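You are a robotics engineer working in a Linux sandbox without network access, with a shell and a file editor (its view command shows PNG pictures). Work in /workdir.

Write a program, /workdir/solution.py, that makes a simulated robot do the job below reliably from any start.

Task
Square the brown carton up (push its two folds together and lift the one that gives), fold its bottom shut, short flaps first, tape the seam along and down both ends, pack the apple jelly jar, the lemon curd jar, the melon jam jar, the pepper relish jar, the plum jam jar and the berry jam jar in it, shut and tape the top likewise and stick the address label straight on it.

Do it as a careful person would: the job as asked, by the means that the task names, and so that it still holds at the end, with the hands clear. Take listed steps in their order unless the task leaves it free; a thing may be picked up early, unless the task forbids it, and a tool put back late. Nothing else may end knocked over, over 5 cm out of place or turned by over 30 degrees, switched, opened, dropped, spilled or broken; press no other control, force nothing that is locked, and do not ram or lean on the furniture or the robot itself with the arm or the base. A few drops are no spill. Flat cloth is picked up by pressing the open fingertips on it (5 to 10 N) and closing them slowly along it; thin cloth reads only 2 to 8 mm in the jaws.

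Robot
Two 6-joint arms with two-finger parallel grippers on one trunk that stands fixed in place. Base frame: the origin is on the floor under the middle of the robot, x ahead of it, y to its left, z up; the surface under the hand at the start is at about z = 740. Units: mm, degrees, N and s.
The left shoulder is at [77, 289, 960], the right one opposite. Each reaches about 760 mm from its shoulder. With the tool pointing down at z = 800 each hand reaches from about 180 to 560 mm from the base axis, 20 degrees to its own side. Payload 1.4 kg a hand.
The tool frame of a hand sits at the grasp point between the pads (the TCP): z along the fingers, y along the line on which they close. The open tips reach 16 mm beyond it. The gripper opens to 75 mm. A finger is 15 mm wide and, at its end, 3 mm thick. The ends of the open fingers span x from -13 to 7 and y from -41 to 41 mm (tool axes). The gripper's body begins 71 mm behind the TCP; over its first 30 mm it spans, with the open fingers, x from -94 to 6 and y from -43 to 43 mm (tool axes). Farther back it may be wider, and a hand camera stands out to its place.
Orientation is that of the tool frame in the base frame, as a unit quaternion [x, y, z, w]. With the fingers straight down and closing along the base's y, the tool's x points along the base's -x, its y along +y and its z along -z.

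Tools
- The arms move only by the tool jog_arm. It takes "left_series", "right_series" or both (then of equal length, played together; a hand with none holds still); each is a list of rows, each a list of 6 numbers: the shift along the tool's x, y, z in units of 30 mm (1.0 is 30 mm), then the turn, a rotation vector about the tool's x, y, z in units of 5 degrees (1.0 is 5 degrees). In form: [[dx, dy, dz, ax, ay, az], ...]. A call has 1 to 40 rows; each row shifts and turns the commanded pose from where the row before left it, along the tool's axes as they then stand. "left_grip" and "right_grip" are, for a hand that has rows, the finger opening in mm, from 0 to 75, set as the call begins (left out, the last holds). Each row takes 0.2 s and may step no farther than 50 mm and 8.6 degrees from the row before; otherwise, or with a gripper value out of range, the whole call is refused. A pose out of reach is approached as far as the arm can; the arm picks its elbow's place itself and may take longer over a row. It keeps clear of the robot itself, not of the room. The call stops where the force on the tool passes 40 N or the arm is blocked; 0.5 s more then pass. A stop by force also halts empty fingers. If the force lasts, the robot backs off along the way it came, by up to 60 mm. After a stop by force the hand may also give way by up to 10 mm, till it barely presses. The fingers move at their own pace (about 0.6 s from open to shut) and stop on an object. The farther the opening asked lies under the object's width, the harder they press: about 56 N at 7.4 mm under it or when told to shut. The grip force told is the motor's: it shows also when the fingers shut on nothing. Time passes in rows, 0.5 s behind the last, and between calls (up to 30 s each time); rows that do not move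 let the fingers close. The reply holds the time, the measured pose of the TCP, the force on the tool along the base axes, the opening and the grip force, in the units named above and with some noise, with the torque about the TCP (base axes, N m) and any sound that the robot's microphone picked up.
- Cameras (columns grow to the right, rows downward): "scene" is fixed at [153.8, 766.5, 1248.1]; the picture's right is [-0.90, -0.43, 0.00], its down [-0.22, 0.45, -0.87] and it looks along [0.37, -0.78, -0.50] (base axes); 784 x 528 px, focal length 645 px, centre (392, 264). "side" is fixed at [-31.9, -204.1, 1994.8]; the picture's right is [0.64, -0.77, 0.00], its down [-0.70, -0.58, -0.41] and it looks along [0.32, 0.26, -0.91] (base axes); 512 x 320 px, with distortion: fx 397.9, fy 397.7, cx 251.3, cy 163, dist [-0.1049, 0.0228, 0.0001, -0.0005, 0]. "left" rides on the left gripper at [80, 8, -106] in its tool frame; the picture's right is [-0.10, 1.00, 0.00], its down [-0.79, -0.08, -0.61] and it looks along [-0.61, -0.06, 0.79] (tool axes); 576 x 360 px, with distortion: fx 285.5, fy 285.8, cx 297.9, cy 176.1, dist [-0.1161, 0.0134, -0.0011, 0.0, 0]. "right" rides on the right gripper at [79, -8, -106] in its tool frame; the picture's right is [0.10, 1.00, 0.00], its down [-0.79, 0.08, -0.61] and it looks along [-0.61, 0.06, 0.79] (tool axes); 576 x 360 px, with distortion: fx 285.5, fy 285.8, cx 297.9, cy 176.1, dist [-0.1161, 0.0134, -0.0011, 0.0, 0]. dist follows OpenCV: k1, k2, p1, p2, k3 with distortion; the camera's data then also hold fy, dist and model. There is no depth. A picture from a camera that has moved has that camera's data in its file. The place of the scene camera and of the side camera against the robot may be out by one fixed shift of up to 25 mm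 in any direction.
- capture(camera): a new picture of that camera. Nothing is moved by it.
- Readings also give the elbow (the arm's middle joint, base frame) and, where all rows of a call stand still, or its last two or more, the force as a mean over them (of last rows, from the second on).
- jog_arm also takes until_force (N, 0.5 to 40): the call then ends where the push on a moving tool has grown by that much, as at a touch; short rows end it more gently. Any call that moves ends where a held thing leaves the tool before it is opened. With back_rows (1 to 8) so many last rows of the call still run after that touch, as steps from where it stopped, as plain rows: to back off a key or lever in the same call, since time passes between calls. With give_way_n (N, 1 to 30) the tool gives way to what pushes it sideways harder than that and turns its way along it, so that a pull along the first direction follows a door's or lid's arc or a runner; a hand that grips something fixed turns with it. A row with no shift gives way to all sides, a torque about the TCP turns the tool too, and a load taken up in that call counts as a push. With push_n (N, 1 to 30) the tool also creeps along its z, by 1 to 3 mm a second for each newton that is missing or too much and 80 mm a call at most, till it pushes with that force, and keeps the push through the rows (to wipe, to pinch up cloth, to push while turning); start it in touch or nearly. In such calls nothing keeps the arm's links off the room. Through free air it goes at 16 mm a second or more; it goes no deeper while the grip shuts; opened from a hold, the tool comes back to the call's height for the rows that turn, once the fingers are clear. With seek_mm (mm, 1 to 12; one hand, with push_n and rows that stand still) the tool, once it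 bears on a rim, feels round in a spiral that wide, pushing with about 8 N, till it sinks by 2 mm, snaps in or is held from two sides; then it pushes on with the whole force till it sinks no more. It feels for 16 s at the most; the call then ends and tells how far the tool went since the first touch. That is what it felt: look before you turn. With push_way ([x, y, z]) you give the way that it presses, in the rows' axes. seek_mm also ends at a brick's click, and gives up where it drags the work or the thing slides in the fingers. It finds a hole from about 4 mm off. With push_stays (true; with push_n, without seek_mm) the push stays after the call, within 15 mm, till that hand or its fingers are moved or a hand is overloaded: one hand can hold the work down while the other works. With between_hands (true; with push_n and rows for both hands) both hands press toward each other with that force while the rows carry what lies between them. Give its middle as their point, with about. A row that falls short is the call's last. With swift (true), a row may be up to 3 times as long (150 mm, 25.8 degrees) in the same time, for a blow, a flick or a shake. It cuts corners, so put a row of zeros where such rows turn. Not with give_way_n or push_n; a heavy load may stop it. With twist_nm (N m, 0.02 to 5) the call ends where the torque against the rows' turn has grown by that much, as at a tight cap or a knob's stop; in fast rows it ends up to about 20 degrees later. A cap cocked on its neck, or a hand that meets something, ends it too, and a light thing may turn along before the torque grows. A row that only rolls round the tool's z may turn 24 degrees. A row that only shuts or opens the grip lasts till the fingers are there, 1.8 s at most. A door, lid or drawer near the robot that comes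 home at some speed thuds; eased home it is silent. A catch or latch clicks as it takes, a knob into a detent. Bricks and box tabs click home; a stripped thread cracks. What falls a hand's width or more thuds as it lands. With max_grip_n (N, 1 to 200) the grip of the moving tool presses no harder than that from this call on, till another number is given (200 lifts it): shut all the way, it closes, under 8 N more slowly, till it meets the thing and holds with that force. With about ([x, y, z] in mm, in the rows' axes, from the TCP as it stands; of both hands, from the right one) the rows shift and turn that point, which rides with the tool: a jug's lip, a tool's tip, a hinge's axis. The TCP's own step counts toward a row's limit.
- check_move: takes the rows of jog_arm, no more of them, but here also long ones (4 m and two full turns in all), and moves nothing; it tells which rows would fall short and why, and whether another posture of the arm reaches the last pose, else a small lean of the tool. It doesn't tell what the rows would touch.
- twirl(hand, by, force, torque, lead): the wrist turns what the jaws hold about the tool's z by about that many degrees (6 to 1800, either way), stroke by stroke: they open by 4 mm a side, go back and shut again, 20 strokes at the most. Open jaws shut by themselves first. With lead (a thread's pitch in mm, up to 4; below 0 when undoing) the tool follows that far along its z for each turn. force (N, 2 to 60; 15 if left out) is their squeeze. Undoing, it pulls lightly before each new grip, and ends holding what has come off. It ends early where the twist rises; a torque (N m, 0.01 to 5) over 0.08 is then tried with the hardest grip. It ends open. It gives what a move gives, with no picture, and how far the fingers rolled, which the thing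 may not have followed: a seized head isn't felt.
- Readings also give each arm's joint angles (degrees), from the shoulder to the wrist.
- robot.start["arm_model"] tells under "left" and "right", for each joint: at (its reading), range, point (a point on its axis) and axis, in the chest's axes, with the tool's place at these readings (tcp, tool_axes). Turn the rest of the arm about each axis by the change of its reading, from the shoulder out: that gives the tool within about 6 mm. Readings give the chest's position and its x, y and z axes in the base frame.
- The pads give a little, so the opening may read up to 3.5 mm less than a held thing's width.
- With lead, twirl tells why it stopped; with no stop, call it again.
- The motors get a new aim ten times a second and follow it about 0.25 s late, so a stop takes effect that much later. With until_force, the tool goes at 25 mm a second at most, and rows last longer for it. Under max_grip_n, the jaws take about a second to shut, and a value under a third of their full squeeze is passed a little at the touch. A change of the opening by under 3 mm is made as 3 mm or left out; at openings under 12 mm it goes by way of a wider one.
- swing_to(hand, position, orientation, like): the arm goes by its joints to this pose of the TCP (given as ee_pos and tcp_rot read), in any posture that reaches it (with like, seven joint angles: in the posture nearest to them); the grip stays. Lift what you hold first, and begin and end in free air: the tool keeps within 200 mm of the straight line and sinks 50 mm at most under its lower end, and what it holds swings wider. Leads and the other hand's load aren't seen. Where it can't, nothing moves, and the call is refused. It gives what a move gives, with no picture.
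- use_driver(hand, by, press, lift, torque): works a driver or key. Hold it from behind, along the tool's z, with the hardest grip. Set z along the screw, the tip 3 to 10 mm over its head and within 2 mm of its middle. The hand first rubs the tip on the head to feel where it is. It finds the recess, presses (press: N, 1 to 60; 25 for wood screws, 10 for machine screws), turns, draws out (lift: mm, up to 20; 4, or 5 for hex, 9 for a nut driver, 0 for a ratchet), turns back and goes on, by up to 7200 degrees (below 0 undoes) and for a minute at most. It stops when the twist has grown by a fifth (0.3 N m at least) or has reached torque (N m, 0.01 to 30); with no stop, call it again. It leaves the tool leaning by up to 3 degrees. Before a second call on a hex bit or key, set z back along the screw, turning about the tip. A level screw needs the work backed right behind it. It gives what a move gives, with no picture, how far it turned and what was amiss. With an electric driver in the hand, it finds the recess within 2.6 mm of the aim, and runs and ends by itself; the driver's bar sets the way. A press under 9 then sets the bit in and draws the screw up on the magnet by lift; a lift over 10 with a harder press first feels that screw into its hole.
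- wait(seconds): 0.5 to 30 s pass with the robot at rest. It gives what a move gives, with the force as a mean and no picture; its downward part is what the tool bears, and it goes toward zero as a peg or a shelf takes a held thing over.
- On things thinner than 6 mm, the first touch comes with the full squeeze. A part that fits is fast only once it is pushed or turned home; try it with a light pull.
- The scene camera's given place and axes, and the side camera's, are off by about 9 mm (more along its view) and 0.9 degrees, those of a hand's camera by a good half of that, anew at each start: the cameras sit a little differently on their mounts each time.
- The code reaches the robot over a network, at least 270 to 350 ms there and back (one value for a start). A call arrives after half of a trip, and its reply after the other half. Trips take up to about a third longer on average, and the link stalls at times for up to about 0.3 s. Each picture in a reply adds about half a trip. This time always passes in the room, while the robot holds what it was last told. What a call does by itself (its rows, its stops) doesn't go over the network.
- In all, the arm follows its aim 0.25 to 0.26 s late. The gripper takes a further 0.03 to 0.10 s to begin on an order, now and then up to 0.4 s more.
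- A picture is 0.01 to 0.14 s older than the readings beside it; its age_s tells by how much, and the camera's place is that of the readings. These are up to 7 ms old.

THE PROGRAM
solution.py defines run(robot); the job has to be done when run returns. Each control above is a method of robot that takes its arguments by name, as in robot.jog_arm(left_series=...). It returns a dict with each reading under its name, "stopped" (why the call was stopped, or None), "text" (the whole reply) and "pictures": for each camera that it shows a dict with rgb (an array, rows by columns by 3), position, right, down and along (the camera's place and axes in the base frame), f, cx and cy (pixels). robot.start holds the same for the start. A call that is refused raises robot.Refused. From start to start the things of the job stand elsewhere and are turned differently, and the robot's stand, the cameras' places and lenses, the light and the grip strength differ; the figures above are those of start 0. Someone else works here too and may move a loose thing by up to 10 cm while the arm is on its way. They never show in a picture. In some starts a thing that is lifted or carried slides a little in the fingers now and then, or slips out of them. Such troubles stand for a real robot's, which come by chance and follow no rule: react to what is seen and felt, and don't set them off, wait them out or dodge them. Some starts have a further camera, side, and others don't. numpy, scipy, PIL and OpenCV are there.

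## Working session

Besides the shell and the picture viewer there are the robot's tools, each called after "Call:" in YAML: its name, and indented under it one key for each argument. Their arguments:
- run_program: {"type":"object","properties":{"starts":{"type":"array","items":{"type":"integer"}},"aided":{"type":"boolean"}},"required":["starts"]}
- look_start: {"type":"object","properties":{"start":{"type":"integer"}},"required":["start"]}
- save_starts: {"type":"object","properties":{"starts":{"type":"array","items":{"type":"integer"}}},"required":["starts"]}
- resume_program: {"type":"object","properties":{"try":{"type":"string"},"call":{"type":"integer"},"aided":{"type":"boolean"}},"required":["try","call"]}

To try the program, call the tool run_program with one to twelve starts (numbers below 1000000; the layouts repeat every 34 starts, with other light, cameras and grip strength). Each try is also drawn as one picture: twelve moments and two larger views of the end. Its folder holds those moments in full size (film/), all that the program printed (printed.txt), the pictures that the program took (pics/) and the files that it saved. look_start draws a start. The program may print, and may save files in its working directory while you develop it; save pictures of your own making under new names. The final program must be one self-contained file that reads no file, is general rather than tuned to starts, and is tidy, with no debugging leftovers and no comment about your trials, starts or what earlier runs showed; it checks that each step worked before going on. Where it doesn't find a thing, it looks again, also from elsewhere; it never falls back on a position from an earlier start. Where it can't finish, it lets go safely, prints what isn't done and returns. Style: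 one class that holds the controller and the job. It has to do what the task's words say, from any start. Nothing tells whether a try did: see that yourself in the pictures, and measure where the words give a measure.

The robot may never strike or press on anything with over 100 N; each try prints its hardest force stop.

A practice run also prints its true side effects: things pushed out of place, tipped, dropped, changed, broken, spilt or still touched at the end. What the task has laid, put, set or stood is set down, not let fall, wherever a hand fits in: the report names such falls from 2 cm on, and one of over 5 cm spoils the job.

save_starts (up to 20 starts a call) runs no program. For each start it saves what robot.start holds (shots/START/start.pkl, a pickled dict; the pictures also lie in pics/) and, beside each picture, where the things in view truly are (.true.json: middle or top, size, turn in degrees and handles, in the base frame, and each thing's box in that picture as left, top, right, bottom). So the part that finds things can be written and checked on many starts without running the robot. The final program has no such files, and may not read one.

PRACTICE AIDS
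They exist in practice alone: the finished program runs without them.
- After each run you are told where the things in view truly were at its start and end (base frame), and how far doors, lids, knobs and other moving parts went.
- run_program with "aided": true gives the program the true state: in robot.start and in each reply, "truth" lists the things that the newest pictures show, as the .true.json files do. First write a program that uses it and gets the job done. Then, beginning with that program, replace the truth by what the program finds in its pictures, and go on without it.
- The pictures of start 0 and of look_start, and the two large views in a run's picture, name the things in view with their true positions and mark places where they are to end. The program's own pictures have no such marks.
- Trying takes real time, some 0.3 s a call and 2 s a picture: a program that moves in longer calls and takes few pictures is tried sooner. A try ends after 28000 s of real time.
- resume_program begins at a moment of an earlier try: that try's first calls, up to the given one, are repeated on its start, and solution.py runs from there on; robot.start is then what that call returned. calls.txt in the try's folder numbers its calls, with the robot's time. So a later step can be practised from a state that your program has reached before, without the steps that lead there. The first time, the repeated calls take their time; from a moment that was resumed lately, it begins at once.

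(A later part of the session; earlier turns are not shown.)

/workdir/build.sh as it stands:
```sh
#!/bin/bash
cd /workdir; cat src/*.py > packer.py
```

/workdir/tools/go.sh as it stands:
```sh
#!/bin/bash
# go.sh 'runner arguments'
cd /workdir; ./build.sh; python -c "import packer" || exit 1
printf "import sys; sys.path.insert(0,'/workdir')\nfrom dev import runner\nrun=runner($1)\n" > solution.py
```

```bash
cd /workdir; tools/go.sh "verbose=1,limit=3900"; cp -r src tmp/src_128; cat solution.py
```

```text
import sys; sys.path.insert(0,'/workdir')
from dev import runner
run=runner(verbose=1,limit=3900)
```

Call:
run_program:
  starts: [69,70,72,73,75,77,78,80,85,86,88,89]
  aided: true

```text
start 69: the program ran to its end; ended at 2349 s after 823 calls; force stops 0; side effects: none; picture: runs/128_start69/film.png
truly, at the start (base frame, mm): brown carton middle [318.0, 240.0, 742.0], turned -76.0 degrees; apple jelly jar middle [271.0, -78.0, 761.0], turned 135.0 degrees; brown carton inside top [275.0, 229.0, 818.0], turned -76.0 degrees; lemon curd jar middle [234.0, -165.0, 761.0], turned 95.0 degrees; melon jam jar middle [406.0, -80.0, 761.0], turned -168.0 degrees; pepper relish jar middle [310.0, -166.0, 761.0], turned -105.0 degrees; plum jam jar middle [559.0, 16.0, 761.0], turned 46.0 degrees; berry jam jar middle [439.0, -164.0, 761.0], turned 150.0 degrees; address label middle [557.0, -164.0, 815.0], turned -83.0 degrees; brown carton back wall middle [354.0, 95.0, 751.0], turned to 178.0 degrees (shut 90.0, open 0.0); brown carton back bottom flap middle [268.0, 73.0, 751.0], turned to 0.0 degrees (shut 90.0, open 0.0); brown carton right wall middle [362.0, 65.0, 744.0], turned to 2.0 degrees (shut 90.0, open 0.0); brown carton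 right bottom flap middle [279.0, 45.0, 744.0], turned to -0.0 degrees (shut 90.0, open 0.0); brown carton back top flap middle [441.0, 116.0, 751.0], turned to 0.0 degrees (shut 90.0, open 0.0); brown carton front bottom flap middle [232.0, 218.0, 742.0], turned to 0.0 degrees (shut 90.0, open 0.0); brown carton left wall middle [311.0, 269.0, 748.0], turned to 2.0 degrees (shut 90.0, open 0.0)
truly, at the end (base frame, mm): brown carton middle [500.0, 62.0, 792.0], turned -90.0 degrees; apple jelly jar middle [391.0, -19.0, 769.0], turned -78.0 degrees; lemon curd jar middle [385.0, 126.0, 769.0], turned -54.0 degrees; melon jam jar middle [391.0, 61.0, 765.0], turned -80.0 degrees; pepper relish jar middle [456.0, 126.0, 769.0], turned 108.0 degrees; plum jam jar middle [461.0, 59.0, 765.0], turned -178.0 degrees; berry jam jar middle [469.0, -16.0, 769.0], turned -44.0 degrees; address label middle [449.0, 68.0, 846.0], turned 0.0 degrees; brown carton right wall middle [423.0, -48.0, 792.0], turned to 87.4 degrees (shut 90.0, open 0.0); brown carton right top flap middle [422.0, -10.0, 839.0], turned to 89.8 degrees (shut 90.0, open 0.0); label feeder middle [582.0, -160.0, 777.0], turned -83.0 degrees; brown carton left top flap middle [425.0, 127.0, 839.0], turned to 89.8 degrees (shut 90.0, open 0.0); brown carton back top flap middle [385.0, 56.0, 843.0], turned to 89.8 degrees (shut 90.0, open 0.0); red tape gun middle [410.0, 448.0, 769.0], turned 6.0 degrees; brown carton left wall middle [424.0, 166.0, 792.0], turned to 87.4 degrees (shut 90.0, open 0.0); brown carton back wall middle [347.0, 56.0, 792.0], turned to 92.6 degrees (shut 90.0, open 0.0)
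truly, parts that move: brown carton back wall turns from 90 (shut) to 0 (open) degrees: 178 at the start, 78 to 178 on the way, 92.6 at the end; brown carton back bottom flap turns from 90 (shut) to 0 (open) degrees: 0 at the start, -15.4 to 90.3 on the way, 90 at the end; brown carton right wall turns from 90 (shut) to 0 (open) degrees: 2 at the start, 2 to 89.5 on the way, 87.4 at the end; brown carton right bottom flap turns from 90 (shut) to 0 (open) degrees: -0 at the start, -0 to 123.1 on the way, 89.7 at the end; brown carton back top flap turns from 90 (shut) to 0 (open) degrees: 0 at the start, -0.6 to 90.4 on the way, 89.8 at the end; brown carton front bottom flap turns from 90 (shut) to 0 (open) degrees: 0 at the start, -1 to 90.3 on the way, 90 at the end; brown carton left wall turns from 90 (shut) to 0 (open) degrees: 2 at the start, 2 to 102 on the way, 87.4 at the end; brown carton left top flap turns from 90 (shut) to 0 (open) degrees: 0 at the start, -1.7 to 128.7 on the way, 89.8 at the end

start 70: the program ran to its end; ended at 2338 s after 828 calls; force stops 0; side effects: none; picture: runs/128_start70/film.png
truly, at the start (base frame, mm): brown carton middle [463.0, 284.0, 742.0], turned -61.0 degrees; apple jelly jar middle [290.0, -42.0, 761.0], turned -61.0 degrees; brown carton inside top [424.0, 263.0, 818.0], turned -61.0 degrees; lemon curd jar middle [301.0, -149.0, 761.0], turned 42.0 degrees; melon jam jar middle [472.0, -33.0, 761.0], turned -143.0 degrees; pepper relish jar middle [400.0, -125.0, 761.0], turned -93.0 degrees; plum jam jar middle [585.0, 1.0, 761.0], turned -170.0 degrees; berry jam jar middle [480.0, -126.0, 761.0], turned 70.0 degrees; address label middle [600.0, -117.0, 815.0], turned -86.0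 degrees; brown carton front bottom flap middle [386.0, 241.0, 742.0], turned to 0.0 degrees (shut 90.0, open 0.0); brown carton left bottom flap middle [374.0, 270.0, 748.0], turned to 0.0 degrees (shut 90.0, open 0.0); brown carton back bottom flap middle [458.0, 110.0, 751.0], turned to 0.0 degrees (shut 90.0, open 0.0); brown carton right bottom flap middle [476.0, 85.0, 744.0], turned to -0.0 degrees (shut 90.0, open 0.0); brown carton left wall middle [449.0, 310.0, 748.0], turned to 2.0 degrees (shut 90.0, open 0.0); brown carton back wall middle [536.0, 153.0, 751.0], turned to 178.0 degrees (shut 90.0, open 0.0); label feeder middle [625.0, -115.0, 777.0], turned -86.0 degrees
truly, at the end (base frame, mm): brown carton middle [495.0, 136.0, 792.0], turned -91.0 degrees; apple jelly jar middle [453.0, 198.0, 769.0], turned -18.0 degrees; lemon curd jar middle [379.0, 198.0, 769.0], turned 115.0 degrees; melon jam jar middle [381.0, 137.0, 765.0], turned -60.0 degrees; pepper relish jar middle [388.0, 63.0, 769.0], turned 37.0 degrees; plum jam jar middle [453.0, 136.0, 765.0], turned 93.0 degrees; berry jam jar middle [464.0, 61.0, 769.0], turned 151.0 degrees; address label middle [447.0, 138.0, 845.0], turned -1.0 degrees; brown carton left top flap middle [421.0, 202.0, 839.0], turned to 89.7 degrees (shut 90.0, open 0.0); brown carton left wall middle [420.0, 240.0, 792.0], turned to 87.4 degrees (shut 90.0, open 0.0); brown carton back top flap middle [380.0, 131.0, 843.0], turned to 90.0 degrees (shut 90.0, open 0.0); brown carton front top flap middle [457.0, 136.0, 843.0], turned to 90.0 degrees (shut 90.0, open 0.0); brown carton back wall middle [342.0, 131.0, 792.0], turned to 92.6 degrees (shut 90.0, open 0.0); brown carton left bottom flap middle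 [421.0, 202.0, 745.0], turned to 89.7 degrees (shut 90.0, open 0.0); brown carton right top flap middle [416.0, 65.0, 839.0], turned to 89.7 degrees (shut 90.0, open 0.0); red tape gun middle [514.0, 490.0, 769.0], turned 1.0 degrees
truly, parts that move: brown carton front bottom flap turns from 90 (shut) to 0 (open) degrees: 0 at the start, -1.1 to 90.3 on the way, 90 at the end; brown carton left bottom flap turns from 90 (shut) to 0 (open) degrees: 0 at the start, 0 to 136.8 on the way, 89.7 at the end; brown carton back bottom flap turns from 90 (shut) to 0 (open) degrees: 0 at the start, -13.1 to 90.2 on the way, 90 at the end; brown carton right bottom flap turns from 90 (shut) to 0 (open) degrees: -0 at the start, -0.5 to 126 on the way, 89.7 at the end; brown carton left wall turns from 90 (shut) to 0 (open) degrees: 2 at the start, 2 to 103.1 on the way, 87.4 at the end; brown carton back wall turns from 90 (shut) to 0 (open) degrees: 178 at the start, 76.9 to 178 on the way, 92.6 at the end; brown carton left top flap turns from 90 (shut) to 0 (open) degrees: 0 at the start, -2.3 to 129 on the way, 89.7 at the end; brown carton front top flap turns from 90 (shut) to 0 (open) degrees: 0 at the start, -0.8 to 90.2 on the way, 90 at the end

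start 72: the program ran to its end; ended at 2665 s after 968 calls; force stops 0; side effects: none; picture: runs/128_start72/film.png
truly, at the start (base frame, mm): brown carton middle [491.0, 201.0, 742.0], turned 23.0 degrees; apple jelly jar middle [350.0, -18.0, 761.0], turned -98.0 degrees; brown carton inside top [508.0, 159.0, 818.0], turned 23.0 degrees; lemon curd jar middle [350.0, -185.0, 761.0], turned 5.0 degrees; melon jam jar middle [446.0, -189.0, 761.0], turned -134.0 degrees; pepper relish jar middle [484.0, -24.0, 761.0], turned 65.0 degrees; plum jam jar middle [645.0, 47.0, 761.0], turned -66.0 degrees; berry jam jar middle [406.0, -109.0, 761.0], turned -96.0 degrees; address label middle [606.0, -119.0, 815.0], turned -89.0 degrees; brown carton left top flap middle [430.0, 267.0, 748.0], turned to 0.0 degrees (shut 90.0, open 0.0); brown carton left wall middle [463.0, 189.0, 748.0], turned to 2.0 degrees (shut 90.0, open 0.0); brown carton front top flap middle [456.0, 283.0, 742.0], turned to 0.0 degrees (shut 90.0, open 0.0); brown carton left bottom flap middle [496.0, 111.0, 748.0], turned to 0.0 degrees (shut 90.0, open 0.0); brown carton front bottom flap middle [525.0, 119.0, 742.0], turned to 0.0 degrees (shut 90.0, open 0.0); brown carton back wall middle [629.0, 258.0, 751.0], turned to 178.0 degrees (shut 90.0, open 0.0); brown carton back top flap middle [594.0, 340.0, 751.0], turned to 0.0 degrees (shut 90.0, open 0.0)
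truly, at the end (base frame, mm): brown carton middle [478.0, 124.0, 792.0], turned -91.0 degrees; apple jelly jar middle [437.0, 55.0, 769.0], turned -88.0 degrees; brown carton inside top [401.0, 125.0, 748.0], turned -91.0 degrees; lemon curd jar middle [362.0, 188.0, 769.0], turned 19.0 degrees; melon jam jar middle [367.0, 56.0, 769.0], turned 137.0 degrees; pepper relish jar middle [367.0, 125.0, 765.0], turned 151.0 degrees; plum jam jar middle [437.0, 127.0, 765.0], turned 47.0 degrees; berry jam jar middle [433.0, 190.0, 769.0], turned -100.0 degrees; address label middle [428.0, 125.0, 845.0], turned -2.0 degrees; brown carton left top flap middle [404.0, 190.0, 839.0], turned to 89.8 degrees (shut 90.0, open 0.0); brown carton left wall middle [403.0, 228.0, 792.0], turned to 87.4 degrees (shut 90.0, open 0.0); brown carton back top flap middle [363.0, 119.0, 843.0], turned to 90.1 degrees (shut 90.0, open 0.0); brown carton front top flap middle [440.0, 124.0, 843.0], turned to 90.1 degrees (shut 90.0, open 0.0); brown carton back wall middle [324.0, 120.0, 792.0], turned to 92.6 degrees (shut 90.0, open 0.0); brown carton left bottom flap middle [404.0, 190.0, 745.0], turned to 89.7 degrees (shut 90.0, open 0.0); red tape gun middle [495.0, 447.0, 769.0], turned 6.0 degrees
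truly, parts that move: brown carton left top flap turns from 90 (shut) to 0 (open) degrees: 0 at the start, -2.4 to 129 on the way, 89.8 at the end; brown carton left wall turns from 90 (shut) to 0 (open) degrees: 2 at the start, 2 to 102.8 on the way, 87.4 at the end; brown carton front top flap turns from 90 (shut) to 0 (open) degrees: 0 at the start, -1.5 to 90.3 on the way, 90.1 at the end; brown carton left bottom flap turns from 90 (shut) to 0 (open) degrees: 0 at the start, -0.3 to 139.8 on the way, 89.7 at the end; brown carton front bottom flap turns from 90 (shut) to 0 (open) degrees: 0 at the start, -1 to 90.3 on the way, 90 at the end; brown carton back wall turns from 90 (shut) to 0 (open) degrees: 178 at the start, 77.2 to 178 on the way, 92.6 at the end; brown carton back top flap turns from 90 (shut) to 0 (open) degrees: 0 at the start, -0.8 to 90.4 on the way, 90.1 at the end; brown carton back bottom flap turns from 90 (shut) to 0 (open) degrees: 0 at the start, -15.9 to 90.3 on the way, 90 at the end

start 73: the program ran to its end; ended at 2640 s after 997 calls; force stops 0; side effects: none; picture: runs/128_start73/film.png
truly, at the start (base frame, mm): brown carton middle [534.0, 266.0, 742.0], turned -99.0 degrees; apple jelly jar middle [388.0, -75.0, 761.0], turned -36.0 degrees; brown carton inside top [490.0, 273.0, 818.0], turned -99.0 degrees; lemon curd jar middle [426.0, -164.0, 761.0], turned 91.0 degrees; melon jam jar middle [480.0, -14.0, 761.0], turned -79.0 degrees; pepper relish jar middle [534.0, -122.0, 761.0], turned 102.0 degrees; plum jam jar middle [736.0, 111.0, 761.0], turned 127.0 degrees; berry jam jar middle [576.0, -31.0, 761.0], turned 14.0 degrees; address label middle [662.0, -61.0, 815.0], turned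 -93.0 degrees; brown carton back bottom flap middle [422.0, 132.0, 751.0], turned to 0.0 degrees (shut 90.0, open 0.0); brown carton right bottom flap middle [421.0, 102.0, 744.0], turned to -0.0 degrees (shut 90.0, open 0.0); brown carton back wall middle [510.0, 118.0, 751.0], turned to 178.0 degrees (shut 90.0, open 0.0); brown carton right wall middle [505.0, 88.0, 744.0], turned to 2.0 degrees (shut 90.0, open 0.0); brown carton front bottom flap middle [447.0, 280.0, 742.0], turned to 0.0 degrees (shut 90.0, open 0.0); brown carton left bottom flap middle [456.0, 309.0, 748.0], turned to 0.0 degrees (shut 90.0, open 0.0); brown carton left wall middle [539.0, 296.0, 748.0], turned to 2.0 degrees (shut 90.0, open 0.0)
truly, at the end (base frame, mm): brown carton middle [481.0, 202.0, 792.0], turned -92.0 degrees; apple jelly jar middle [436.0, 266.0, 769.0], turned -33.0 degrees; brown carton inside top [404.0, 204.0, 748.0], turned -92.0 degrees; lemon curd jar middle [364.0, 271.0, 769.0], turned 175.0 degrees; melon jam jar middle [443.0, 122.0, 769.0], turned -172.0 degrees; pepper relish jar middle [376.0, 126.0, 769.0], turned 57.0 degrees; plum jam jar middle [454.0, 205.0, 765.0], turned 179.0 degrees; berry jam jar middle [373.0, 203.0, 765.0], turned 143.0 degrees; address label middle [435.0, 198.0, 845.0], turned -1.0 degrees; brown carton left top flap middle [408.0, 269.0, 839.0], turned to 89.8 degrees (shut 90.0, open 0.0); brown carton back top flap middle [366.0, 198.0, 843.0], turned to 90.0 degrees (shut 90.0, open 0.0); brown carton front top flap middle [443.0, 203.0, 843.0], turned to 90.1 degrees (shut 90.0, open 0.0); brown carton left wall middle [407.0, 307.0, 792.0], turned to 87.4 degrees (shut 90.0, open 0.0); brown carton back wall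 middle [327.0, 199.0, 792.0], turned to 92.6 degrees (shut 90.0, open 0.0); brown carton left bottom flap middle [408.0, 269.0, 745.0], turned to 89.7 degrees (shut 90.0, open 0.0); brown carton back bottom flap middle [366.0, 198.0, 742.0], turned to 90.0 degrees (shut 90.0, open 0.0)
truly, parts that move: brown carton back bottom flap turns from 90 (shut) to 0 (open) degrees: 0 at the start, -10.5 to 90.3 on the way, 90 at the end; brown carton right bottom flap turns from 90 (shut) to 0 (open) degrees: -0 at the start, -0 to 124.9 on the way, 89.7 at the end; brown carton back wall turns from 90 (shut) to 0 (open) degrees: 178 at the start, 77.6 to 178 on the way, 92.6 at the end; brown carton right wall turns from 90 (shut) to 0 (open) degrees: 2 at the start, 2 to 90 on the way, 87.4 at the end; brown carton front bottom flap turns from 90 (shut) to 0 (open) degrees: 0 at the start, -1.6 to 90.3 on the way, 90 at the end; brown carton left bottom flap turns from 90 (shut) to 0 (open) degrees: 0 at the start, 0 to 135.4 on the way, 89.7 at the end; brown carton left wall turns from 90 (shut) to 0 (open) degrees: 2 at the start, 2 to 102.4 on the way, 87.4 at the end; brown carton left top flap turns from 90 (shut) to 0 (open) degrees: 0 at the start, -1.7 to 129 on the way, 89.8 at the end

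start 75: the program ran to its end; ended at 2257 s after 808 calls; force stops 0; side effects: none; picture: runs/128_start75/film.png
truly, at the start (base frame, mm): brown carton middle [443.0, 218.0, 742.0], turned -95.0 degrees; apple jelly jar middle [247.0, -56.0, 761.0], turned -99.0 degrees; brown carton inside top [399.0, 222.0, 818.0], turned -95.0 degrees; lemon curd jar middle [338.0, -125.0, 761.0], turned -82.0 degrees; melon jam jar middle [439.0, -119.0, 761.0], turned -149.0 degrees; pepper relish jar middle [446.0, -210.0, 761.0], turned -124.0 degrees; plum jam jar middle [584.0, 26.0, 761.0], turned 46.0 degrees; berry jam jar middle [247.0, -158.0, 761.0], turned 27.0 degrees; address label middle [582.0, -158.0, 815.0], turned -79.0 degrees; brown carton back bottom flap middle [341.0, 77.0, 751.0], turned to 0.0 degrees (shut 90.0, open 0.0); brown carton right bottom flap middle [342.0, 47.0, 744.0], turned to -0.0 degrees (shut 90.0, open 0.0); brown carton front bottom flap middle [355.0, 226.0, 742.0], turned to 0.0 degrees (shut 90.0, open 0.0); brown carton back wall middle [430.0, 69.0, 751.0], turned to 178.0 degrees (shut 90.0, open 0.0); brown carton left bottom flap middle [362.0, 256.0, 748.0], turned to 0.0 degrees (shut 90.0, open 0.0); brown carton right wall middle [427.0, 39.0, 744.0], turned to 2.0 degrees (shut 90.0, open 0.0); brown carton left wall middle [446.0, 248.0, 748.0], turned to 2.0 degrees (shut 90.0, open 0.0)
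truly, at the end (base frame, mm): brown carton middle [467.0, 78.0, 792.0], turned -91.0 degrees; apple jelly jar middle [428.0, 133.0, 769.0], turned -57.0 degrees; lemon curd jar middle [361.0, -4.0, 769.0], turned 54.0 degrees; melon jam jar middle [360.0, 71.0, 765.0], turned -92.0 degrees; pepper relish jar middle [439.0, -2.0, 769.0], turned 14.0 degrees; plum jam jar middle [430.0, 73.0, 765.0], turned -74.0 degrees; berry jam jar middle [354.0, 134.0, 769.0], turned -24.0 degrees; address label middle [418.0, 77.0, 846.0], turned -1.0 degrees; red tape gun middle [375.0, 439.0, 769.0], turned 5.0 degrees; brown carton left top flap middle [393.0, 144.0, 839.0], turned to 89.7 degrees (shut 90.0, open 0.0); brown carton left wall middle [392.0, 183.0, 792.0], turned to 87.4 degrees (shut 90.0, open 0.0); brown carton back top flap middle [352.0, 73.0, 843.0], turned to 89.9 degrees (shut 90.0, open 0.0); brown carton left bottom flap middle [393.0, 144.0, 745.0], turned to 89.7 degrees (shut 90.0, open 0.0); brown carton front top flap middle [429.0, 78.0, 843.0], turned to 90.1 degrees (shut 90.0, open 0.0); brown carton back wall middle [314.0, 74.0, 792.0], turned to 92.6 degrees (shut 90.0, open 0.0); brown carton back bottom flap middle [352.0, 73.0, 742.0], turned to 90.0 degrees (shut 90.0, open 0.0)
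truly, parts that move: brown carton back bottom flap turns from 90 (shut) to 0 (open) degrees: 0 at the start, -14.4 to 90.3 on the way, 90 at the end; brown carton right bottom flap turns from 90 (shut) to 0 (open) degrees: -0 at the start, -0.2 to 127.2 on the way, 89.7 at the end; brown carton front bottom flap turns from 90 (shut) to 0 (open) degrees: 0 at the start, -1.3 to 90.5 on the way, 90 at the end; brown carton back wall turns from 90 (shut) to 0 (open) degrees: 178 at the start, 78 to 178 on the way, 92.6 at the end; brown carton left bottom flap turns from 90 (shut) to 0 (open) degrees: 0 at the start, 0 to 133.4 on the way, 89.7 at the end; brown carton right wall turns from 90 (shut) to 0 (open) degrees: 2 at the start, 2 to 102 on the way, 87.4 at the end; brown carton left wall turns from 90 (shut) to 0 (open) degrees: 2 at the start, 2 to 102 on the way, 87.4 at the end; brown carton left top flap turns from 90 (shut) to 0 (open) degrees: 0 at the start, -1.4 to 129 on the way, 89.7 at the end

start 77: the program ran to its end; ended at 2578 s after 956 calls; force stops 0; side effects: none; picture: runs/128_start77/film.png
truly, at the start (base frame, mm): brown carton middle [474.0, 281.0, 742.0], turned -88.0 degrees; apple jelly jar middle [761.0, 94.0, 761.0], turned 24.0 degrees; brown carton inside top [430.0, 280.0, 818.0], turned -88.0 degrees; lemon curd jar middle [412.0, -126.0, 761.0], turned -149.0 degrees; melon jam jar middle [499.0, -52.0, 761.0], turned -175.0 degrees; pepper relish jar middle [639.0, -183.0, 761.0], turned -137.0 degrees; plum jam jar middle [592.0, -25.0, 761.0], turned -124.0 degrees; berry jam jar middle [374.0, -40.0, 761.0], turned -108.0 degrees; address label middle [733.0, -96.0, 815.0], turned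 -88.0 degrees; brown carton back bottom flap middle [390.0, 128.0, 751.0], turned to 0.0 degrees (shut 90.0, open 0.0); brown carton front bottom flap middle [385.0, 278.0, 742.0], turned to 0.0 degrees (shut 90.0, open 0.0); brown carton back wall middle [479.0, 131.0, 751.0], turned to 178.0 degrees (shut 90.0, open 0.0); brown carton right wall middle [480.0, 101.0, 744.0], turned to 2.0 degrees (shut 90.0, open 0.0); brown carton left bottom flap middle [388.0, 308.0, 748.0], turned to 0.0 degrees (shut 90.0, open 0.0); brown carton left wall middle [473.0, 311.0, 748.0], turned to 2.0 degrees (shut 90.0, open 0.0); brown carton back top flap middle [568.0, 134.0, 751.0], turned to 0.0 degrees (shut 90.0, open 0.0)
truly, at the end (base frame, mm): brown carton middle [477.0, 72.0, 792.0], turned -91.0 degrees; apple jelly jar middle [437.0, 71.0, 765.0], turned 57.0 degrees; brown carton inside top [401.0, 74.0, 748.0], turned -91.0 degrees; lemon curd jar middle [363.0, 137.0, 769.0], turned -36.0 degrees; melon jam jar middle [368.0, 1.0, 769.0], turned 133.0 degrees; pepper relish jar middle [442.0, -3.0, 769.0], turned 171.0 degrees; plum jam jar middle [366.0, 75.0, 765.0], turned -18.0 degrees; berry jam jar middle [435.0, 139.0, 769.0], turned -129.0 degrees; address label middle [429.0, 72.0, 846.0], turned -2.0 degrees; brown carton right wall middle [398.0, -36.0, 792.0], turned to 87.4 degrees (shut 90.0, open 0.0); brown carton right top flap middle [398.0, 2.0, 839.0], turned to 89.7 degrees (shut 90.0, open 0.0); brown carton left top flap middle [403.0, 139.0, 839.0], turned to 89.7 degrees (shut 90.0, open 0.0); brown carton left wall middle [403.0, 177.0, 792.0], turned to 87.4 degrees (shut 90.0, open 0.0); brown carton back top flap middle [362.0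, 68.0, 843.0], turned to 89.9 degrees (shut 90.0, open 0.0)
truly, parts that move: brown carton back bottom flap turns from 90 (shut) to 0 (open) degrees: 0 at the start, -9.2 to 90.3 on the way, 90 at the end; brown carton front bottom flap turns from 90 (shut) to 0 (open) degrees: 0 at the start, -1 to 90.3 on the way, 90 at the end; brown carton back wall turns from 90 (shut) to 0 (open) degrees: 178 at the start, 80.9 to 178 on the way, 92.6 at the end; brown carton right wall turns from 90 (shut) to 0 (open) degrees: 2 at the start, 2 to 89.8 on the way, 87.4 at the end; brown carton left bottom flap turns from 90 (shut) to 0 (open) degrees: 0 at the start, 0 to 136.3 on the way, 89.7 at the end; brown carton left wall turns from 90 (shut) to 0 (open) degrees: 2 at the start, 2 to 99.1 on the way, 87.4 at the end; brown carton back top flap turns from 90 (shut) to 0 (open) degrees: 0 at the start, -0.7 to 90.4 on the way, 89.9 at the end; brown carton left top flap turns from 90 (shut) to 0 (open) degrees: 0 at the start, -1.6 to 129 on the way, 89.7 at the end

start 78: the program ran to its end; ended at 2147 s after 766 calls; force stops 0; side effects: none; picture: runs/128_start78/film.png
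truly, at the start (base frame, mm): brown carton middle [448.0, 173.0, 742.0], turned -120.0 degrees; apple jelly jar middle [314.0, -122.0, 761.0], turned -96.0 degrees; brown carton inside top [409.0, 196.0, 818.0], turned -120.0 degrees; lemon curd jar middle [290.0, -282.0, 761.0], turned 146.0 degrees; melon jam jar middle [411.0, -156.0, 761.0], turned -77.0 degrees; pepper relish jar middle [381.0, -281.0, 761.0], turned 91.0 degrees; plum jam jar middle [500.0, -153.0, 761.0], turned -119.0 degrees; berry jam jar middle [497.0, -276.0, 761.0], turned 35.0 degrees; address label middle [600.0, -181.0, 815.0], turned -77.0 degrees; brown carton back bottom flap middle [295.0, 89.0, 751.0], turned to 0.0 degrees (shut 90.0, open 0.0); brown carton right bottom flap middle [284.0, 61.0, 744.0], turned to -0.0 degrees (shut 90.0, open 0.0); brown carton back wall middle [372.0, 44.0, 751.0], turned to 178.0 degrees (shut 90.0, open 0.0); brown carton right wall middle [357.0, 18.0, 744.0], turned to 2.0 degrees (shut 90.0, open 0.0); brown carton back top flap middle [449.0, -1.0, 751.0], turned to 0.0 degrees (shut 90.0, open 0.0); brown carton right top flap middle [430.0, -25.0, 744.0], turned to -0.0 degrees (shut 90.0, open 0.0); brown carton front bottom flap middle [371.0, 218.0, 742.0], turned to 0.0 degrees (shut 90.0, open 0.0)
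truly, at the end (base frame, mm): brown carton middle [505.0, 63.0, 792.0], turned -90.0 degrees; apple jelly jar middle [462.0, 129.0, 769.0], turned 75.0 degrees; brown carton inside top [428.0, 62.0, 748.0], turned -90.0 degrees; lemon curd jar middle [389.0, 124.0, 769.0], turned -32.0 degrees; melon jam jar middle [478.0, -15.0, 769.0], turned 140.0 degrees; pepper relish jar middle [402.0, -13.0, 769.0], turned -128.0 degrees; plum jam jar middle [475.0, 62.0, 765.0], turned -44.0 degrees; berry jam jar middle [400.0, 62.0, 765.0], turned -87.0 degrees; address label middle [456.0, 59.0, 845.0], turned 1.0 degrees; brown carton left top flap middle [429.0, 128.0, 839.0], turned to 89.7 degrees (shut 90.0, open 0.0); red tape gun middle [483.0, 379.0, 769.0], turned 5.0 degrees; brown carton left wall middle [427.0, 166.0, 792.0], turned to 87.4 degrees (shut 90.0, open 0.0); brown carton right wall middle [428.0, -48.0, 792.0], turned to 87.4 degrees (shut 90.0, open 0.0); brown carton back top flap middle [389.0, 56.0, 843.0], turned to 89.9 degrees (shut 90.0, open 0.0); brown carton right top flap middle [427.0, -10.0, 839.0], turned to 89.7 degrees (shut 90.0, open 0.0); brown carton front top flap middle [466.0, 63.0, 843.0], turned to 90.1 degrees (shut 90.0, open 0.0)
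truly, parts that move: brown carton back bottom flap turns from 90 (shut) to 0 (open) degrees: 0 at the start, -14.3 to 90.3 on the way, 90 at the end; brown carton right bottom flap turns from 90 (shut) to 0 (open) degrees: -0 at the start, -0 to 125.6 on the way, 89.7 at the end; brown carton back wall turns from 90 (shut) to 0 (open) degrees: 178 at the start, 78.8 to 178 on the way, 92.6 at the end; brown carton right wall turns from 90 (shut) to 0 (open) degrees: 2 at the start, 2 to 101.2 on the way, 87.4 at the end; brown carton back top flap turns from 90 (shut) to 0 (open) degrees: 0 at the start, -0.3 to 90.4 on the way, 89.9 at the end; brown carton right top flap turns from 90 (shut) to 0 (open) degrees: -0 at the start, -0.8 to 129 on the way, 89.7 at the end; brown carton front bottom flap turns from 90 (shut) to 0 (open) degrees: 0 at the start, -1.7 to 90.3 on the way, 90 at the end; brown carton left bottom flap turns from 90 (shut) to 0 (open) degrees: 0 at the start, 0 to 133.1 on the way, 89.7 at the end

start 80: the program ran to its end; ended at 2497 s after 911 calls; force stops 0; side effects: melon jam jar was let fall 3 cm into its place; picture: runs/128_start80/film.png
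truly, at the start (base frame, mm): apple jelly jar middle [292.0, -156.0, 761.0], turned 164.0 degrees; brown carton inside top [499.0, 113.0, 818.0], turned 166.0 degrees; lemon curd jar middle [295.0, -234.0, 761.0], turned -170.0 degrees; melon jam jar middle [410.0, -122.0, 761.0], turned 83.0 degrees; pepper relish jar middle [495.0, -101.0, 761.0], turned 97.0 degrees; plum jam jar middle [658.0, -37.0, 761.0], turned -10.0 degrees; berry jam jar middle [420.0, -225.0, 761.0], turned -60.0 degrees; address label middle [588.0, -220.0, 815.0], turned -90.0 degrees; brown carton back wall middle [343.0, 105.0, 751.0], turned to 178.0 degrees (shut 90.0, open 0.0); brown carton back top flap middle [322.0, 18.0, 751.0], turned to 0.0 degrees (shut 90.0, open 0.0); brown carton right top flap middle [294.0, 29.0, 744.0], turned to -0.0 degrees (shut 90.0, open 0.0); brown carton back bottom flap middle [364.0, 191.0, 751.0], turned to 0.0 degrees (shut 90.0, open 0.0); brown carton front top flap middle [468.0, -17.0, 742.0], turned to 0.0 degrees (shut 90.0, open 0.0); brown carton left wall middle [518.0, 62.0, 748.0], turned to 2.0 degrees (shut 90.0, open 0.0); brown carton front bottom flap middle [509.0, 156.0, 742.0], turned to 0.0 degrees (shut 90.0, open 0.0); brown carton left top flap middle [498.0, -20.0, 748.0], turned to 0.0 degrees (shut 90.0, open 0.0)
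truly, at the end (base frame, mm): brown carton middle [493.0, 54.0, 792.0], turned -90.0 degrees; apple jelly jar middle [450.0, 117.0, 769.0], turned -163.0 degrees; brown carton inside top [416.0, 53.0, 748.0], turned -90.0 degrees; lemon curd jar middle [377.0, 119.0, 769.0], turned 175.0 degrees; melon jam jar middle [466.0, -10.0, 769.0], turned -90.0 degrees; pepper relish jar middle [380.0, 56.0, 767.0], turned 24.0 degrees; plum jam jar middle [452.0, 57.0, 765.0], turned 82.0 degrees; berry jam jar middle [406.0, -13.0, 773.0], turned 91.0 degrees; address label middle [441.0, 54.0, 846.0], turned 1.0 degrees; brown carton left wall middle [415.0, 157.0, 792.0], turned to 87.4 degrees (shut 90.0, open 0.0); brown carton left top flap middle [417.0, 119.0, 839.0], turned to 89.8 degrees (shut 90.0, open 0.0); red tape gun middle [504.0, 321.0, 769.0], turned -9.0 degrees; brown carton back top flap middle [378.0, 46.0, 843.0], turned to 89.8 degrees (shut 90.0, open 0.0); brown carton left bottom flap middle [417.0, 119.0, 745.0], turned to 89.7 degrees (shut 90.0, open 0.0); brown carton front top flap middle [455.0, 53.0, 843.0], turned to 90.1 degrees (shut 90.0, open 0.0); brown carton back wall middle [340.0, 46.0, 792.0], turned to 92.6 degrees (shut 90.0, open 0.0)
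truly, parts that move: brown carton back wall turns from 90 (shut) to 0 (open) degrees: 178 at the start, 77.2 to 178 on the way, 92.6 at the end; brown carton back top flap turns from 90 (shut) to 0 (open) degrees: 0 at the start, -0.3 to 90.3 on the way, 89.8 at the end; brown carton right top flap turns from 90 (shut) to 0 (open) degrees: -0 at the start, -0.2 to 126.9 on the way, 89.8 at the end; brown carton back bottom flap turns from 90 (shut) to 0 (open) degrees: 0 at the start, -16.2 to 90.3 on the way, 90 at the end; brown carton front top flap turns from 90 (shut) to 0 (open) degrees: 0 at the start, -0.6 to 90.3 on the way, 90.1 at the end; brown carton left wall turns from 90 (shut) to 0 (open) degrees: 2 at the start, 2 to 102.8 on the way, 87.4 at the end; brown carton front bottom flap turns from 90 (shut) to 0 (open) degrees: 0 at the start, -1.7 to 90.3 on the way, 90 at the end; brown carton left top flap turns from 90 (shut) to 0 (open) degrees: 0 at the start, -2.9 to 129 on the way, 89.8 at the end

start 85: the program ran to its end; ended at 2369 s after 882 calls; force stops 0; side effects: berry jam jar was let fall 3 cm into its place; picture: runs/128_start85/film.png
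truly, at the start (base frame, mm): brown carton middle [490.0, 277.0, 742.0], turned -80.0 degrees; apple jelly jar middle [448.0, -33.0, 761.0], turned 71.0 degrees; brown carton inside top [446.0, 269.0, 818.0], turned -80.0 degrees; lemon curd jar middle [361.0, -80.0, 761.0], turned 43.0 degrees; melon jam jar middle [564.0, -48.0, 761.0], turned -75.0 degrees; pepper relish jar middle [446.0, -114.0, 761.0], turned -76.0 degrees; plum jam jar middle [683.0, -2.0, 761.0], turned -38.0 degrees; berry jam jar middle [531.0, -133.0, 761.0], turned -108.0 degrees; address label middle [666.0, -114.0, 815.0], turned -93.0 degrees; brown carton back bottom flap middle [430.0, 113.0, 751.0], turned to 0.0 degrees (shut 90.0, open 0.0); brown carton right bottom flap middle [439.0, 84.0, 744.0], turned to -0.0 degrees (shut 90.0, open 0.0); brown carton front bottom flap middle [402.0, 261.0, 742.0], turned to 0.0 degrees (shut 90.0, open 0.0); brown carton left bottom flap middle [401.0, 291.0, 748.0], turned to 0.0 degrees (shut 90.0, open 0.0); brown carton back wall middle [517.0, 129.0, 751.0], turned to 178.0 degrees (shut 90.0, open 0.0); brown carton right wall middle [522.0, 100.0, 744.0], turned to 2.0 degrees (shut 90.0, open 0.0); brown carton left wall middle [484.0, 306.0, 748.0], turned to 2.0 degrees (shut 90.0, open 0.0)
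truly, at the end (base frame, mm): brown carton middle [476.0, 150.0, 792.0], turned -91.0 degrees; apple jelly jar middle [388.0, 72.0, 773.0], turned -80.0 degrees; lemon curd jar middle [361.0, 210.0, 769.0], turned 49.0 degrees; melon jam jar middle [369.0, 152.0, 765.0], turned 172.0 degrees; pepper relish jar middle [434.0, 214.0, 769.0], turned 2.0 degrees; plum jam jar middle [445.0, 146.0, 765.0], turned -128.0 degrees; berry jam jar middle [448.0, 77.0, 769.0], turned 55.0 degrees; address label middle [429.0, 150.0, 846.0], turned -1.0 degrees; brown carton left top flap middle [402.0, 216.0, 839.0], turned to 89.8 degrees (shut 90.0, open 0.0); brown carton left wall middle [400.0, 255.0, 792.0], turned to 87.4 degrees (shut 90.0, open 0.0); brown carton back top flap middle [361.0, 145.0, 843.0], turned to 90.0 degrees (shut 90.0, open 0.0); brown carton front top flap middle [438.0, 151.0, 843.0], turned to 90.1 degrees (shut 90.0, open 0.0); brown carton back wall middle [322.0, 145.0, 792.0], turned to 92.6 degrees (shut 90.0, open 0.0); brown carton left bottom flap middle [402.0, 216.0, 745.0], turned to 89.7 degrees (shut 90.0, open 0.0); brown carton right top flap middle [397.0, 79.0, 839.0], turned to 89.8 degrees (shut 90.0, open 0.0); red tape gun middle [515.0, 493.0, 769.0], turned 6.0 degrees
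truly, parts that move: brown carton back bottom flap turns from 90 (shut) to 0 (open) degrees: 0 at the start, -9.4 to 90.3 on the way, 90 at the end; brown carton right bottom flap turns from 90 (shut) to 0 (open) degrees: -0 at the start, -0 to 125.3 on the way, 89.7 at the end; brown carton front bottom flap turns from 90 (shut) to 0 (open) degrees: 0 at the start, -0.7 to 90.3 on the way, 90 at the end; brown carton left bottom flap turns from 90 (shut) to 0 (open) degrees: 0 at the start, 0 to 134.7 on the way, 89.7 at the end; brown carton back wall turns from 90 (shut) to 0 (open) degrees: 178 at the start, 79.5 to 178 on the way, 92.6 at the end; brown carton right wall turns from 90 (shut) to 0 (open) degrees: 2 at the start, 2 to 89.4 on the way, 87.4 at the end; brown carton left wall turns from 90 (shut) to 0 (open) degrees: 2 at the start, 2 to 100.5 on the way, 87.4 at the end; brown carton left top flap turns from 90 (shut) to 0 (open) degrees: 0 at the start, -1.3 to 129 on the way, 89.8 at the end

start 86: the program ran to its end; ended at 2392 s after 881 calls; force stops 0; side effects: none; picture: runs/128_start86/film.png
truly, at the start (base frame, mm): brown carton middle [538.0, 154.0, 742.0], turned -105.0 degrees; apple jelly jar middle [493.0, -125.0, 761.0], turned -139.0 degrees; brown carton inside top [495.0, 165.0, 818.0], turned -105.0 degrees; lemon curd jar middle [418.0, -238.0, 761.0], turned -101.0 degrees; melon jam jar middle [718.0, 88.0, 761.0], turned 65.0 degrees; pepper relish jar middle [407.0, -160.0, 761.0], turned -73.0 degrees; plum jam jar middle [625.0, -148.0, 761.0], turned -99.0 degrees; berry jam jar middle [532.0, -276.0, 761.0], turned -78.0 degrees; address label middle [717.0, -204.0, 815.0], turned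 -100.0 degrees; brown carton back bottom flap middle [414.0, 32.0, 751.0], turned to 0.0 degrees (shut 90.0, open 0.0); brown carton front bottom flap middle [453.0, 177.0, 742.0], turned to 0.0 degrees (shut 90.0, open 0.0); brown carton right bottom flap middle [410.0, 2.0, 744.0], turned to -0.0 degrees (shut 90.0, open 0.0); brown carton left bottom flap middle [464.0, 205.0, 748.0], turned to 0.0 degrees (shut 90.0, open 0.0); brown carton back wall middle [500.0, 9.0, 751.0], turned to 178.0 degrees (shut 90.0, open 0.0); brown carton right wall middle [493.0, -20.0, 744.0], turned to 2.0 degrees (shut 90.0, open 0.0); brown carton left wall middle [546.0, 183.0, 748.0], turned to 2.0 degrees (shut 90.0, open 0.0)
truly, at the end (base frame, mm): brown carton middle [496.0, 48.0, 792.0], turned -91.0 degrees; apple jelly jar middle [387.0, -29.0, 769.0], turned 151.0 degrees; brown carton inside top [420.0, 49.0, 748.0], turned -91.0 degrees; lemon curd jar middle [379.0, 111.0, 769.0], turned -97.0 degrees; melon jam jar middle [463.0, 51.0, 765.0], turned -13.0 degrees; pepper relish jar middle [453.0, 113.0, 769.0], turned -14.0 degrees; plum jam jar middle [387.0, 47.0, 765.0], turned 66.0 degrees; berry jam jar middle [466.0, -26.0, 769.0], turned -80.0 degrees; address label middle [449.0, 46.0, 845.0], turned -1.0 degrees; brown carton right wall middle [418.0, -61.0, 792.0], turned to 87.4 degrees (shut 90.0, open 0.0); brown carton right top flap middle [417.0, -23.0, 839.0], turned to 89.7 degrees (shut 90.0, open 0.0); brown carton left top flap middle [422.0, 115.0, 839.0], turned to 89.7 degrees (shut 90.0, open 0.0); brown carton back top flap middle [381.0, 43.0, 843.0], turned to 89.9 degrees (shut 90.0, open 0.0); brown carton left wall middle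 [420.0, 153.0, 792.0], turned to 87.4 degrees (shut 90.0, open 0.0); brown carton back wall middle [343.0, 43.0, 792.0], turned to 92.6 degrees (shut 90.0, open 0.0); brown carton front top flap middle [458.0, 49.0, 843.0], turned to 90.0 degrees (shut 90.0, open 0.0)
truly, parts that move: brown carton back bottom flap turns from 90 (shut) to 0 (open) degrees: 0 at the start, -9.5 to 90.3 on the way, 90 at the end; brown carton front bottom flap turns from 90 (shut) to 0 (open) degrees: 0 at the start, -1.3 to 90.3 on the way, 90 at the end; brown carton right bottom flap turns from 90 (shut) to 0 (open) degrees: -0 at the start, -0 to 124.8 on the way, 89.7 at the end; brown carton left bottom flap turns from 90 (shut) to 0 (open) degrees: 0 at the start, 0 to 137.2 on the way, 89.7 at the end; brown carton back wall turns from 90 (shut) to 0 (open) degrees: 178 at the start, 77.5 to 178 on the way, 92.6 at the end; brown carton right wall turns from 90 (shut) to 0 (open) degrees: 2 at the start, 2 to 88.6 on the way, 87.4 at the end; brown carton left wall turns from 90 (shut) to 0 (open) degrees: 2 at the start, 2 to 102.5 on the way, 87.4 at the end; brown carton back top flap turns from 90 (shut) to 0 (open) degrees: 0 at the start, -0.2 to 90.4 on the way, 89.9 at the end

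start 88: the program ran to its end; ended at 2832 s after 1036 calls; force stops 0; side effects: pepper relish jar was let fall 3 cm into its place; picture: runs/128_start88/film.png
truly, at the start (base frame, mm): brown carton middle [428.0, 64.0, 742.0], turned -106.0 degrees; apple jelly jar middle [292.0, -207.0, 761.0], turned -109.0 degrees; brown carton inside top [385.0, 76.0, 818.0], turned -106.0 degrees; lemon curd jar middle [303.0, -294.0, 761.0], turned 41.0 degrees; melon jam jar middle [394.0, -239.0, 761.0], turned -81.0 degrees; pepper relish jar middle [475.0, -313.0, 761.0], turned -38.0 degrees; plum jam jar middle [512.0, -210.0, 761.0], turned -101.0 degrees; berry jam jar middle [609.0, -82.0, 761.0], turned 100.0 degrees; address label middle [601.0, -248.0, 815.0], turned -84.0 degrees; brown carton back bottom flap middle [302.0, -56.0, 751.0], turned to 0.0 degrees (shut 90.0, open 0.0); brown carton front bottom flap middle [342.0, 88.0, 742.0], turned to 0.0 degrees (shut 90.0, open 0.0); brown carton right bottom flap middle [298.0, -86.0, 744.0], turned to -0.0 degrees (shut 90.0, open 0.0); brown carton left bottom flap middle [354.0, 116.0, 748.0], turned to 0.0 degrees (shut 90.0, open 0.0); brown carton back wall middle [387.0, -80.0, 751.0], turned to 178.0 degrees (shut 90.0, open 0.0); brown carton right wall middle [379.0, -109.0, 744.0], turned to 2.0 degrees (shut 90.0, open 0.0); brown carton right top flap middle [461.0, -132.0, 744.0], turned to -0.0 degrees (shut 90.0, open 0.0)
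truly, at the end (base frame, mm): brown carton middle [478.0, 67.0, 792.0], turned -93.0 degrees; apple jelly jar middle [436.0, 137.0, 769.0], turned -82.0 degrees; lemon curd jar middle [363.0, 137.0, 769.0], turned 159.0 degrees; melon jam jar middle [387.0, 7.0, 773.0], turned -94.0 degrees; pepper relish jar middle [445.0, -1.0, 769.0], turned 10.0 degrees; plum jam jar middle [387.0, 72.0, 765.0], turned 172.0 degrees; berry jam jar middle [443.0, 67.0, 765.0], turned -21.0 degrees; address label middle [432.0, 73.0, 845.0], turned -4.0 degrees; brown carton left top flap middle [406.0, 137.0, 839.0], turned to 89.7 degrees (shut 90.0, open 0.0); brown carton left wall middle [406.0, 175.0, 792.0], turned to 87.4 degrees (shut 90.0, open 0.0); red tape gun middle [478.0, 282.0, 769.0], turned 0.0 degrees; brown carton back top flap middle [362.0, 67.0, 843.0], turned to 89.9 degrees (shut 90.0, open 0.0); brown carton right wall middle [395.0, -39.0, 792.0], turned to 87.4 degrees (shut 90.0, open 0.0); brown carton front top flap middle [440.0, 69.0, 843.0], turned to 90.0 degrees (shut 90.0, open 0.0); brown carton right top flap middle [396.0, 0.0, 839.0], turned to 89.7 degrees (shut 90.0, open 0.0); label feeder middle [626.0, -246.0, 777.0], turned -84.0 degrees
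truly, parts that move: brown carton back bottom flap turns from 90 (shut) to 0 (open) degrees: 0 at the start, -14.1 to 90.3 on the way, 90 at the end; brown carton front bottom flap turns from 90 (shut) to 0 (open) degrees: 0 at the start, -1.1 to 90.3 on the way, 90 at the end; brown carton right bottom flap turns from 90 (shut) to 0 (open) degrees: -0 at the start, -0 to 122.2 on the way, 89.7 at the end; brown carton left bottom flap turns from 90 (shut) to 0 (open) degrees: 0 at the start, 0 to 135.8 on the way, 89.7 at the end; brown carton back wall turns from 90 (shut) to 0 (open) degrees: 178 at the start, 79 to 178 on the way, 92.6 at the end; brown carton right wall turns from 90 (shut) to 0 (open) degrees: 2 at the start, 2 to 101 on the way, 87.4 at the end; brown carton right top flap turns from 90 (shut) to 0 (open) degrees: -0 at the start, -0.4 to 126.9 on the way, 89.7 at the end; brown carton back top flap turns from 90 (shut) to 0 (open) degrees: 0 at the start, -0.3 to 90.5 on the way, 89.9 at the end

start 89: the program ran to its end; ended at 1537 s after 544 calls; force stops 0; side effects: none; picture: runs/128_start89/film.png
truly, at the start (base frame, mm): brown carton middle [321.0, 271.0, 742.0], turned -67.0 degrees; apple jelly jar middle [234.0, -20.0, 761.0], turned 175.0 degrees; brown carton inside top [280.0, 254.0, 818.0], turned -67.0 degrees; lemon curd jar middle [243.0, -105.0, 761.0], turned -3.0 degrees; melon jam jar middle [602.0, 98.0, 761.0], turned 95.0 degrees; pepper relish jar middle [349.0, -92.0, 761.0], turned 101.0 degrees; plum jam jar middle [385.0, -13.0, 761.0], turned 91.0 degrees; berry jam jar middle [454.0, -82.0, 761.0], turned -96.0 degrees; address label middle [542.0, -65.0, 815.0], turned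 -86.0 degrees; brown carton back bottom flap middle [298.0, 99.0, 751.0], turned to 0.0 degrees (shut 90.0, open 0.0); brown carton back wall middle [380.0, 134.0, 751.0], turned to 178.0 degrees (shut 90.0, open 0.0); brown carton right bottom flap middle [314.0, 72.0, 744.0], turned to -0.0 degrees (shut 90.0, open 0.0); brown carton front bottom flap middle [239.0, 236.0, 742.0], turned to 0.0 degrees (shut 90.0, open 0.0); brown carton left bottom flap middle [231.0, 265.0, 748.0], turned to 0.0 degrees (shut 90.0, open 0.0); brown carton left wall middle [309.0, 299.0, 748.0], turned to 2.0 degrees (shut 90.0, open 0.0); brown carton back top flap middle [462.0, 169.0, 751.0], turned to 0.0 degrees (shut 90.0, open 0.0)
truly, at the end (base frame, mm): brown carton middle [318.0, -34.0, 866.0], turned -97.0 degrees; apple jelly jar middle [366.0, -490.0, 761.0], turned -56.0 degrees; brown carton inside top [395.0, -44.0, 911.0], turned -97.0 degrees; lemon curd jar middle [447.0, -407.0, 761.0], turned 147.0 degrees; melon jam jar middle [290.0, -407.0, 761.0], turned 0.0 degrees; pepper relish jar middle [279.0, -579.0, 761.0], turned 0.0 degrees; plum jam jar middle [366.0, -409.0, 761.0], turned 21.0 degrees; berry jam jar middle [282.0, -498.0, 761.0], turned 124.0 degrees; address label middle [542.0, -65.0, 815.0], turned -87.0 degrees; brown carton right wall middle [381.0, -153.0, 866.0], turned to 87.4 degrees (shut 90.0, open 0.0); brown carton right bottom flap middle [387.0, -115.0, 914.0], turned to 88.9 degrees (shut 90.0, open 0.0); brown carton right top flap middle [381.0, -153.0, 782.0], turned to 0.7 degrees (shut 90.0, open 0.0); brown carton front bottom flap middle [318.0, -34.0, 955.0], turned to -0.6 degrees (shut 90.0, open 0.0); brown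 carton back bottom flap middle [477.0, -61.0, 955.0], turned to -10.9 degrees (shut 90.0, open 0.0); brown carton back wall middle [470.0, -60.0, 866.0], turned to 92.6 degrees (shut 90.0, open 0.0); red tape gun middle [463.0, 463.0, 769.0], turned -30.0 degrees
truly, parts that move: brown carton back bottom flap turns from 90 (shut) to 0 (open) degrees: 0 at the start, -23.8 to 0 on the way, -10.9 at the end; brown carton back wall turns from 90 (shut) to 0 (open) degrees: 178 at the start, 78.8 to 178 on the way, 92.6 at the end; brown carton right bottom flap turns from 90 (shut) to 0 (open) degrees: -0 at the start, -0 to 123.2 on the way, 88.9 at the end; brown carton front bottom flap turns from 90 (shut) to 0 (open) degrees: 0 at the start, -1.8 to 0.7 on the way, -0.6 at the end; brown carton left bottom flap turns from 90 (shut) to 0 (open) degrees: 0 at the start, 0 to 136 on the way, 71.8 at the end; brown carton left wall turns from 90 (shut) to 0 (open) degrees: 2 at the start, 2 to 101.2 on the way, 87.4 at the end; brown carton back top flap turns from 90 (shut) to 0 (open) degrees: 0 at the start, -1.3 to 0.7 on the way, 0.7 at the end; brown carton left top flap turns from 90 (shut) to 0 (open) degrees: 0 at the start, -0.6 to 0 on the way, -0.4 at the end
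Stopped: the left hand missed the carton's flap. Not done: fold the bottom's long flaps; tack the bottom; tape the bottom; tip the carton over; set the carton upright; pack the jars; fold the top's right flap; fold the top's left flap; fold the top's long flaps; tack the top; tape the top; put the tape gun back; make room for the label; stick the label on; draw the hands back.
```

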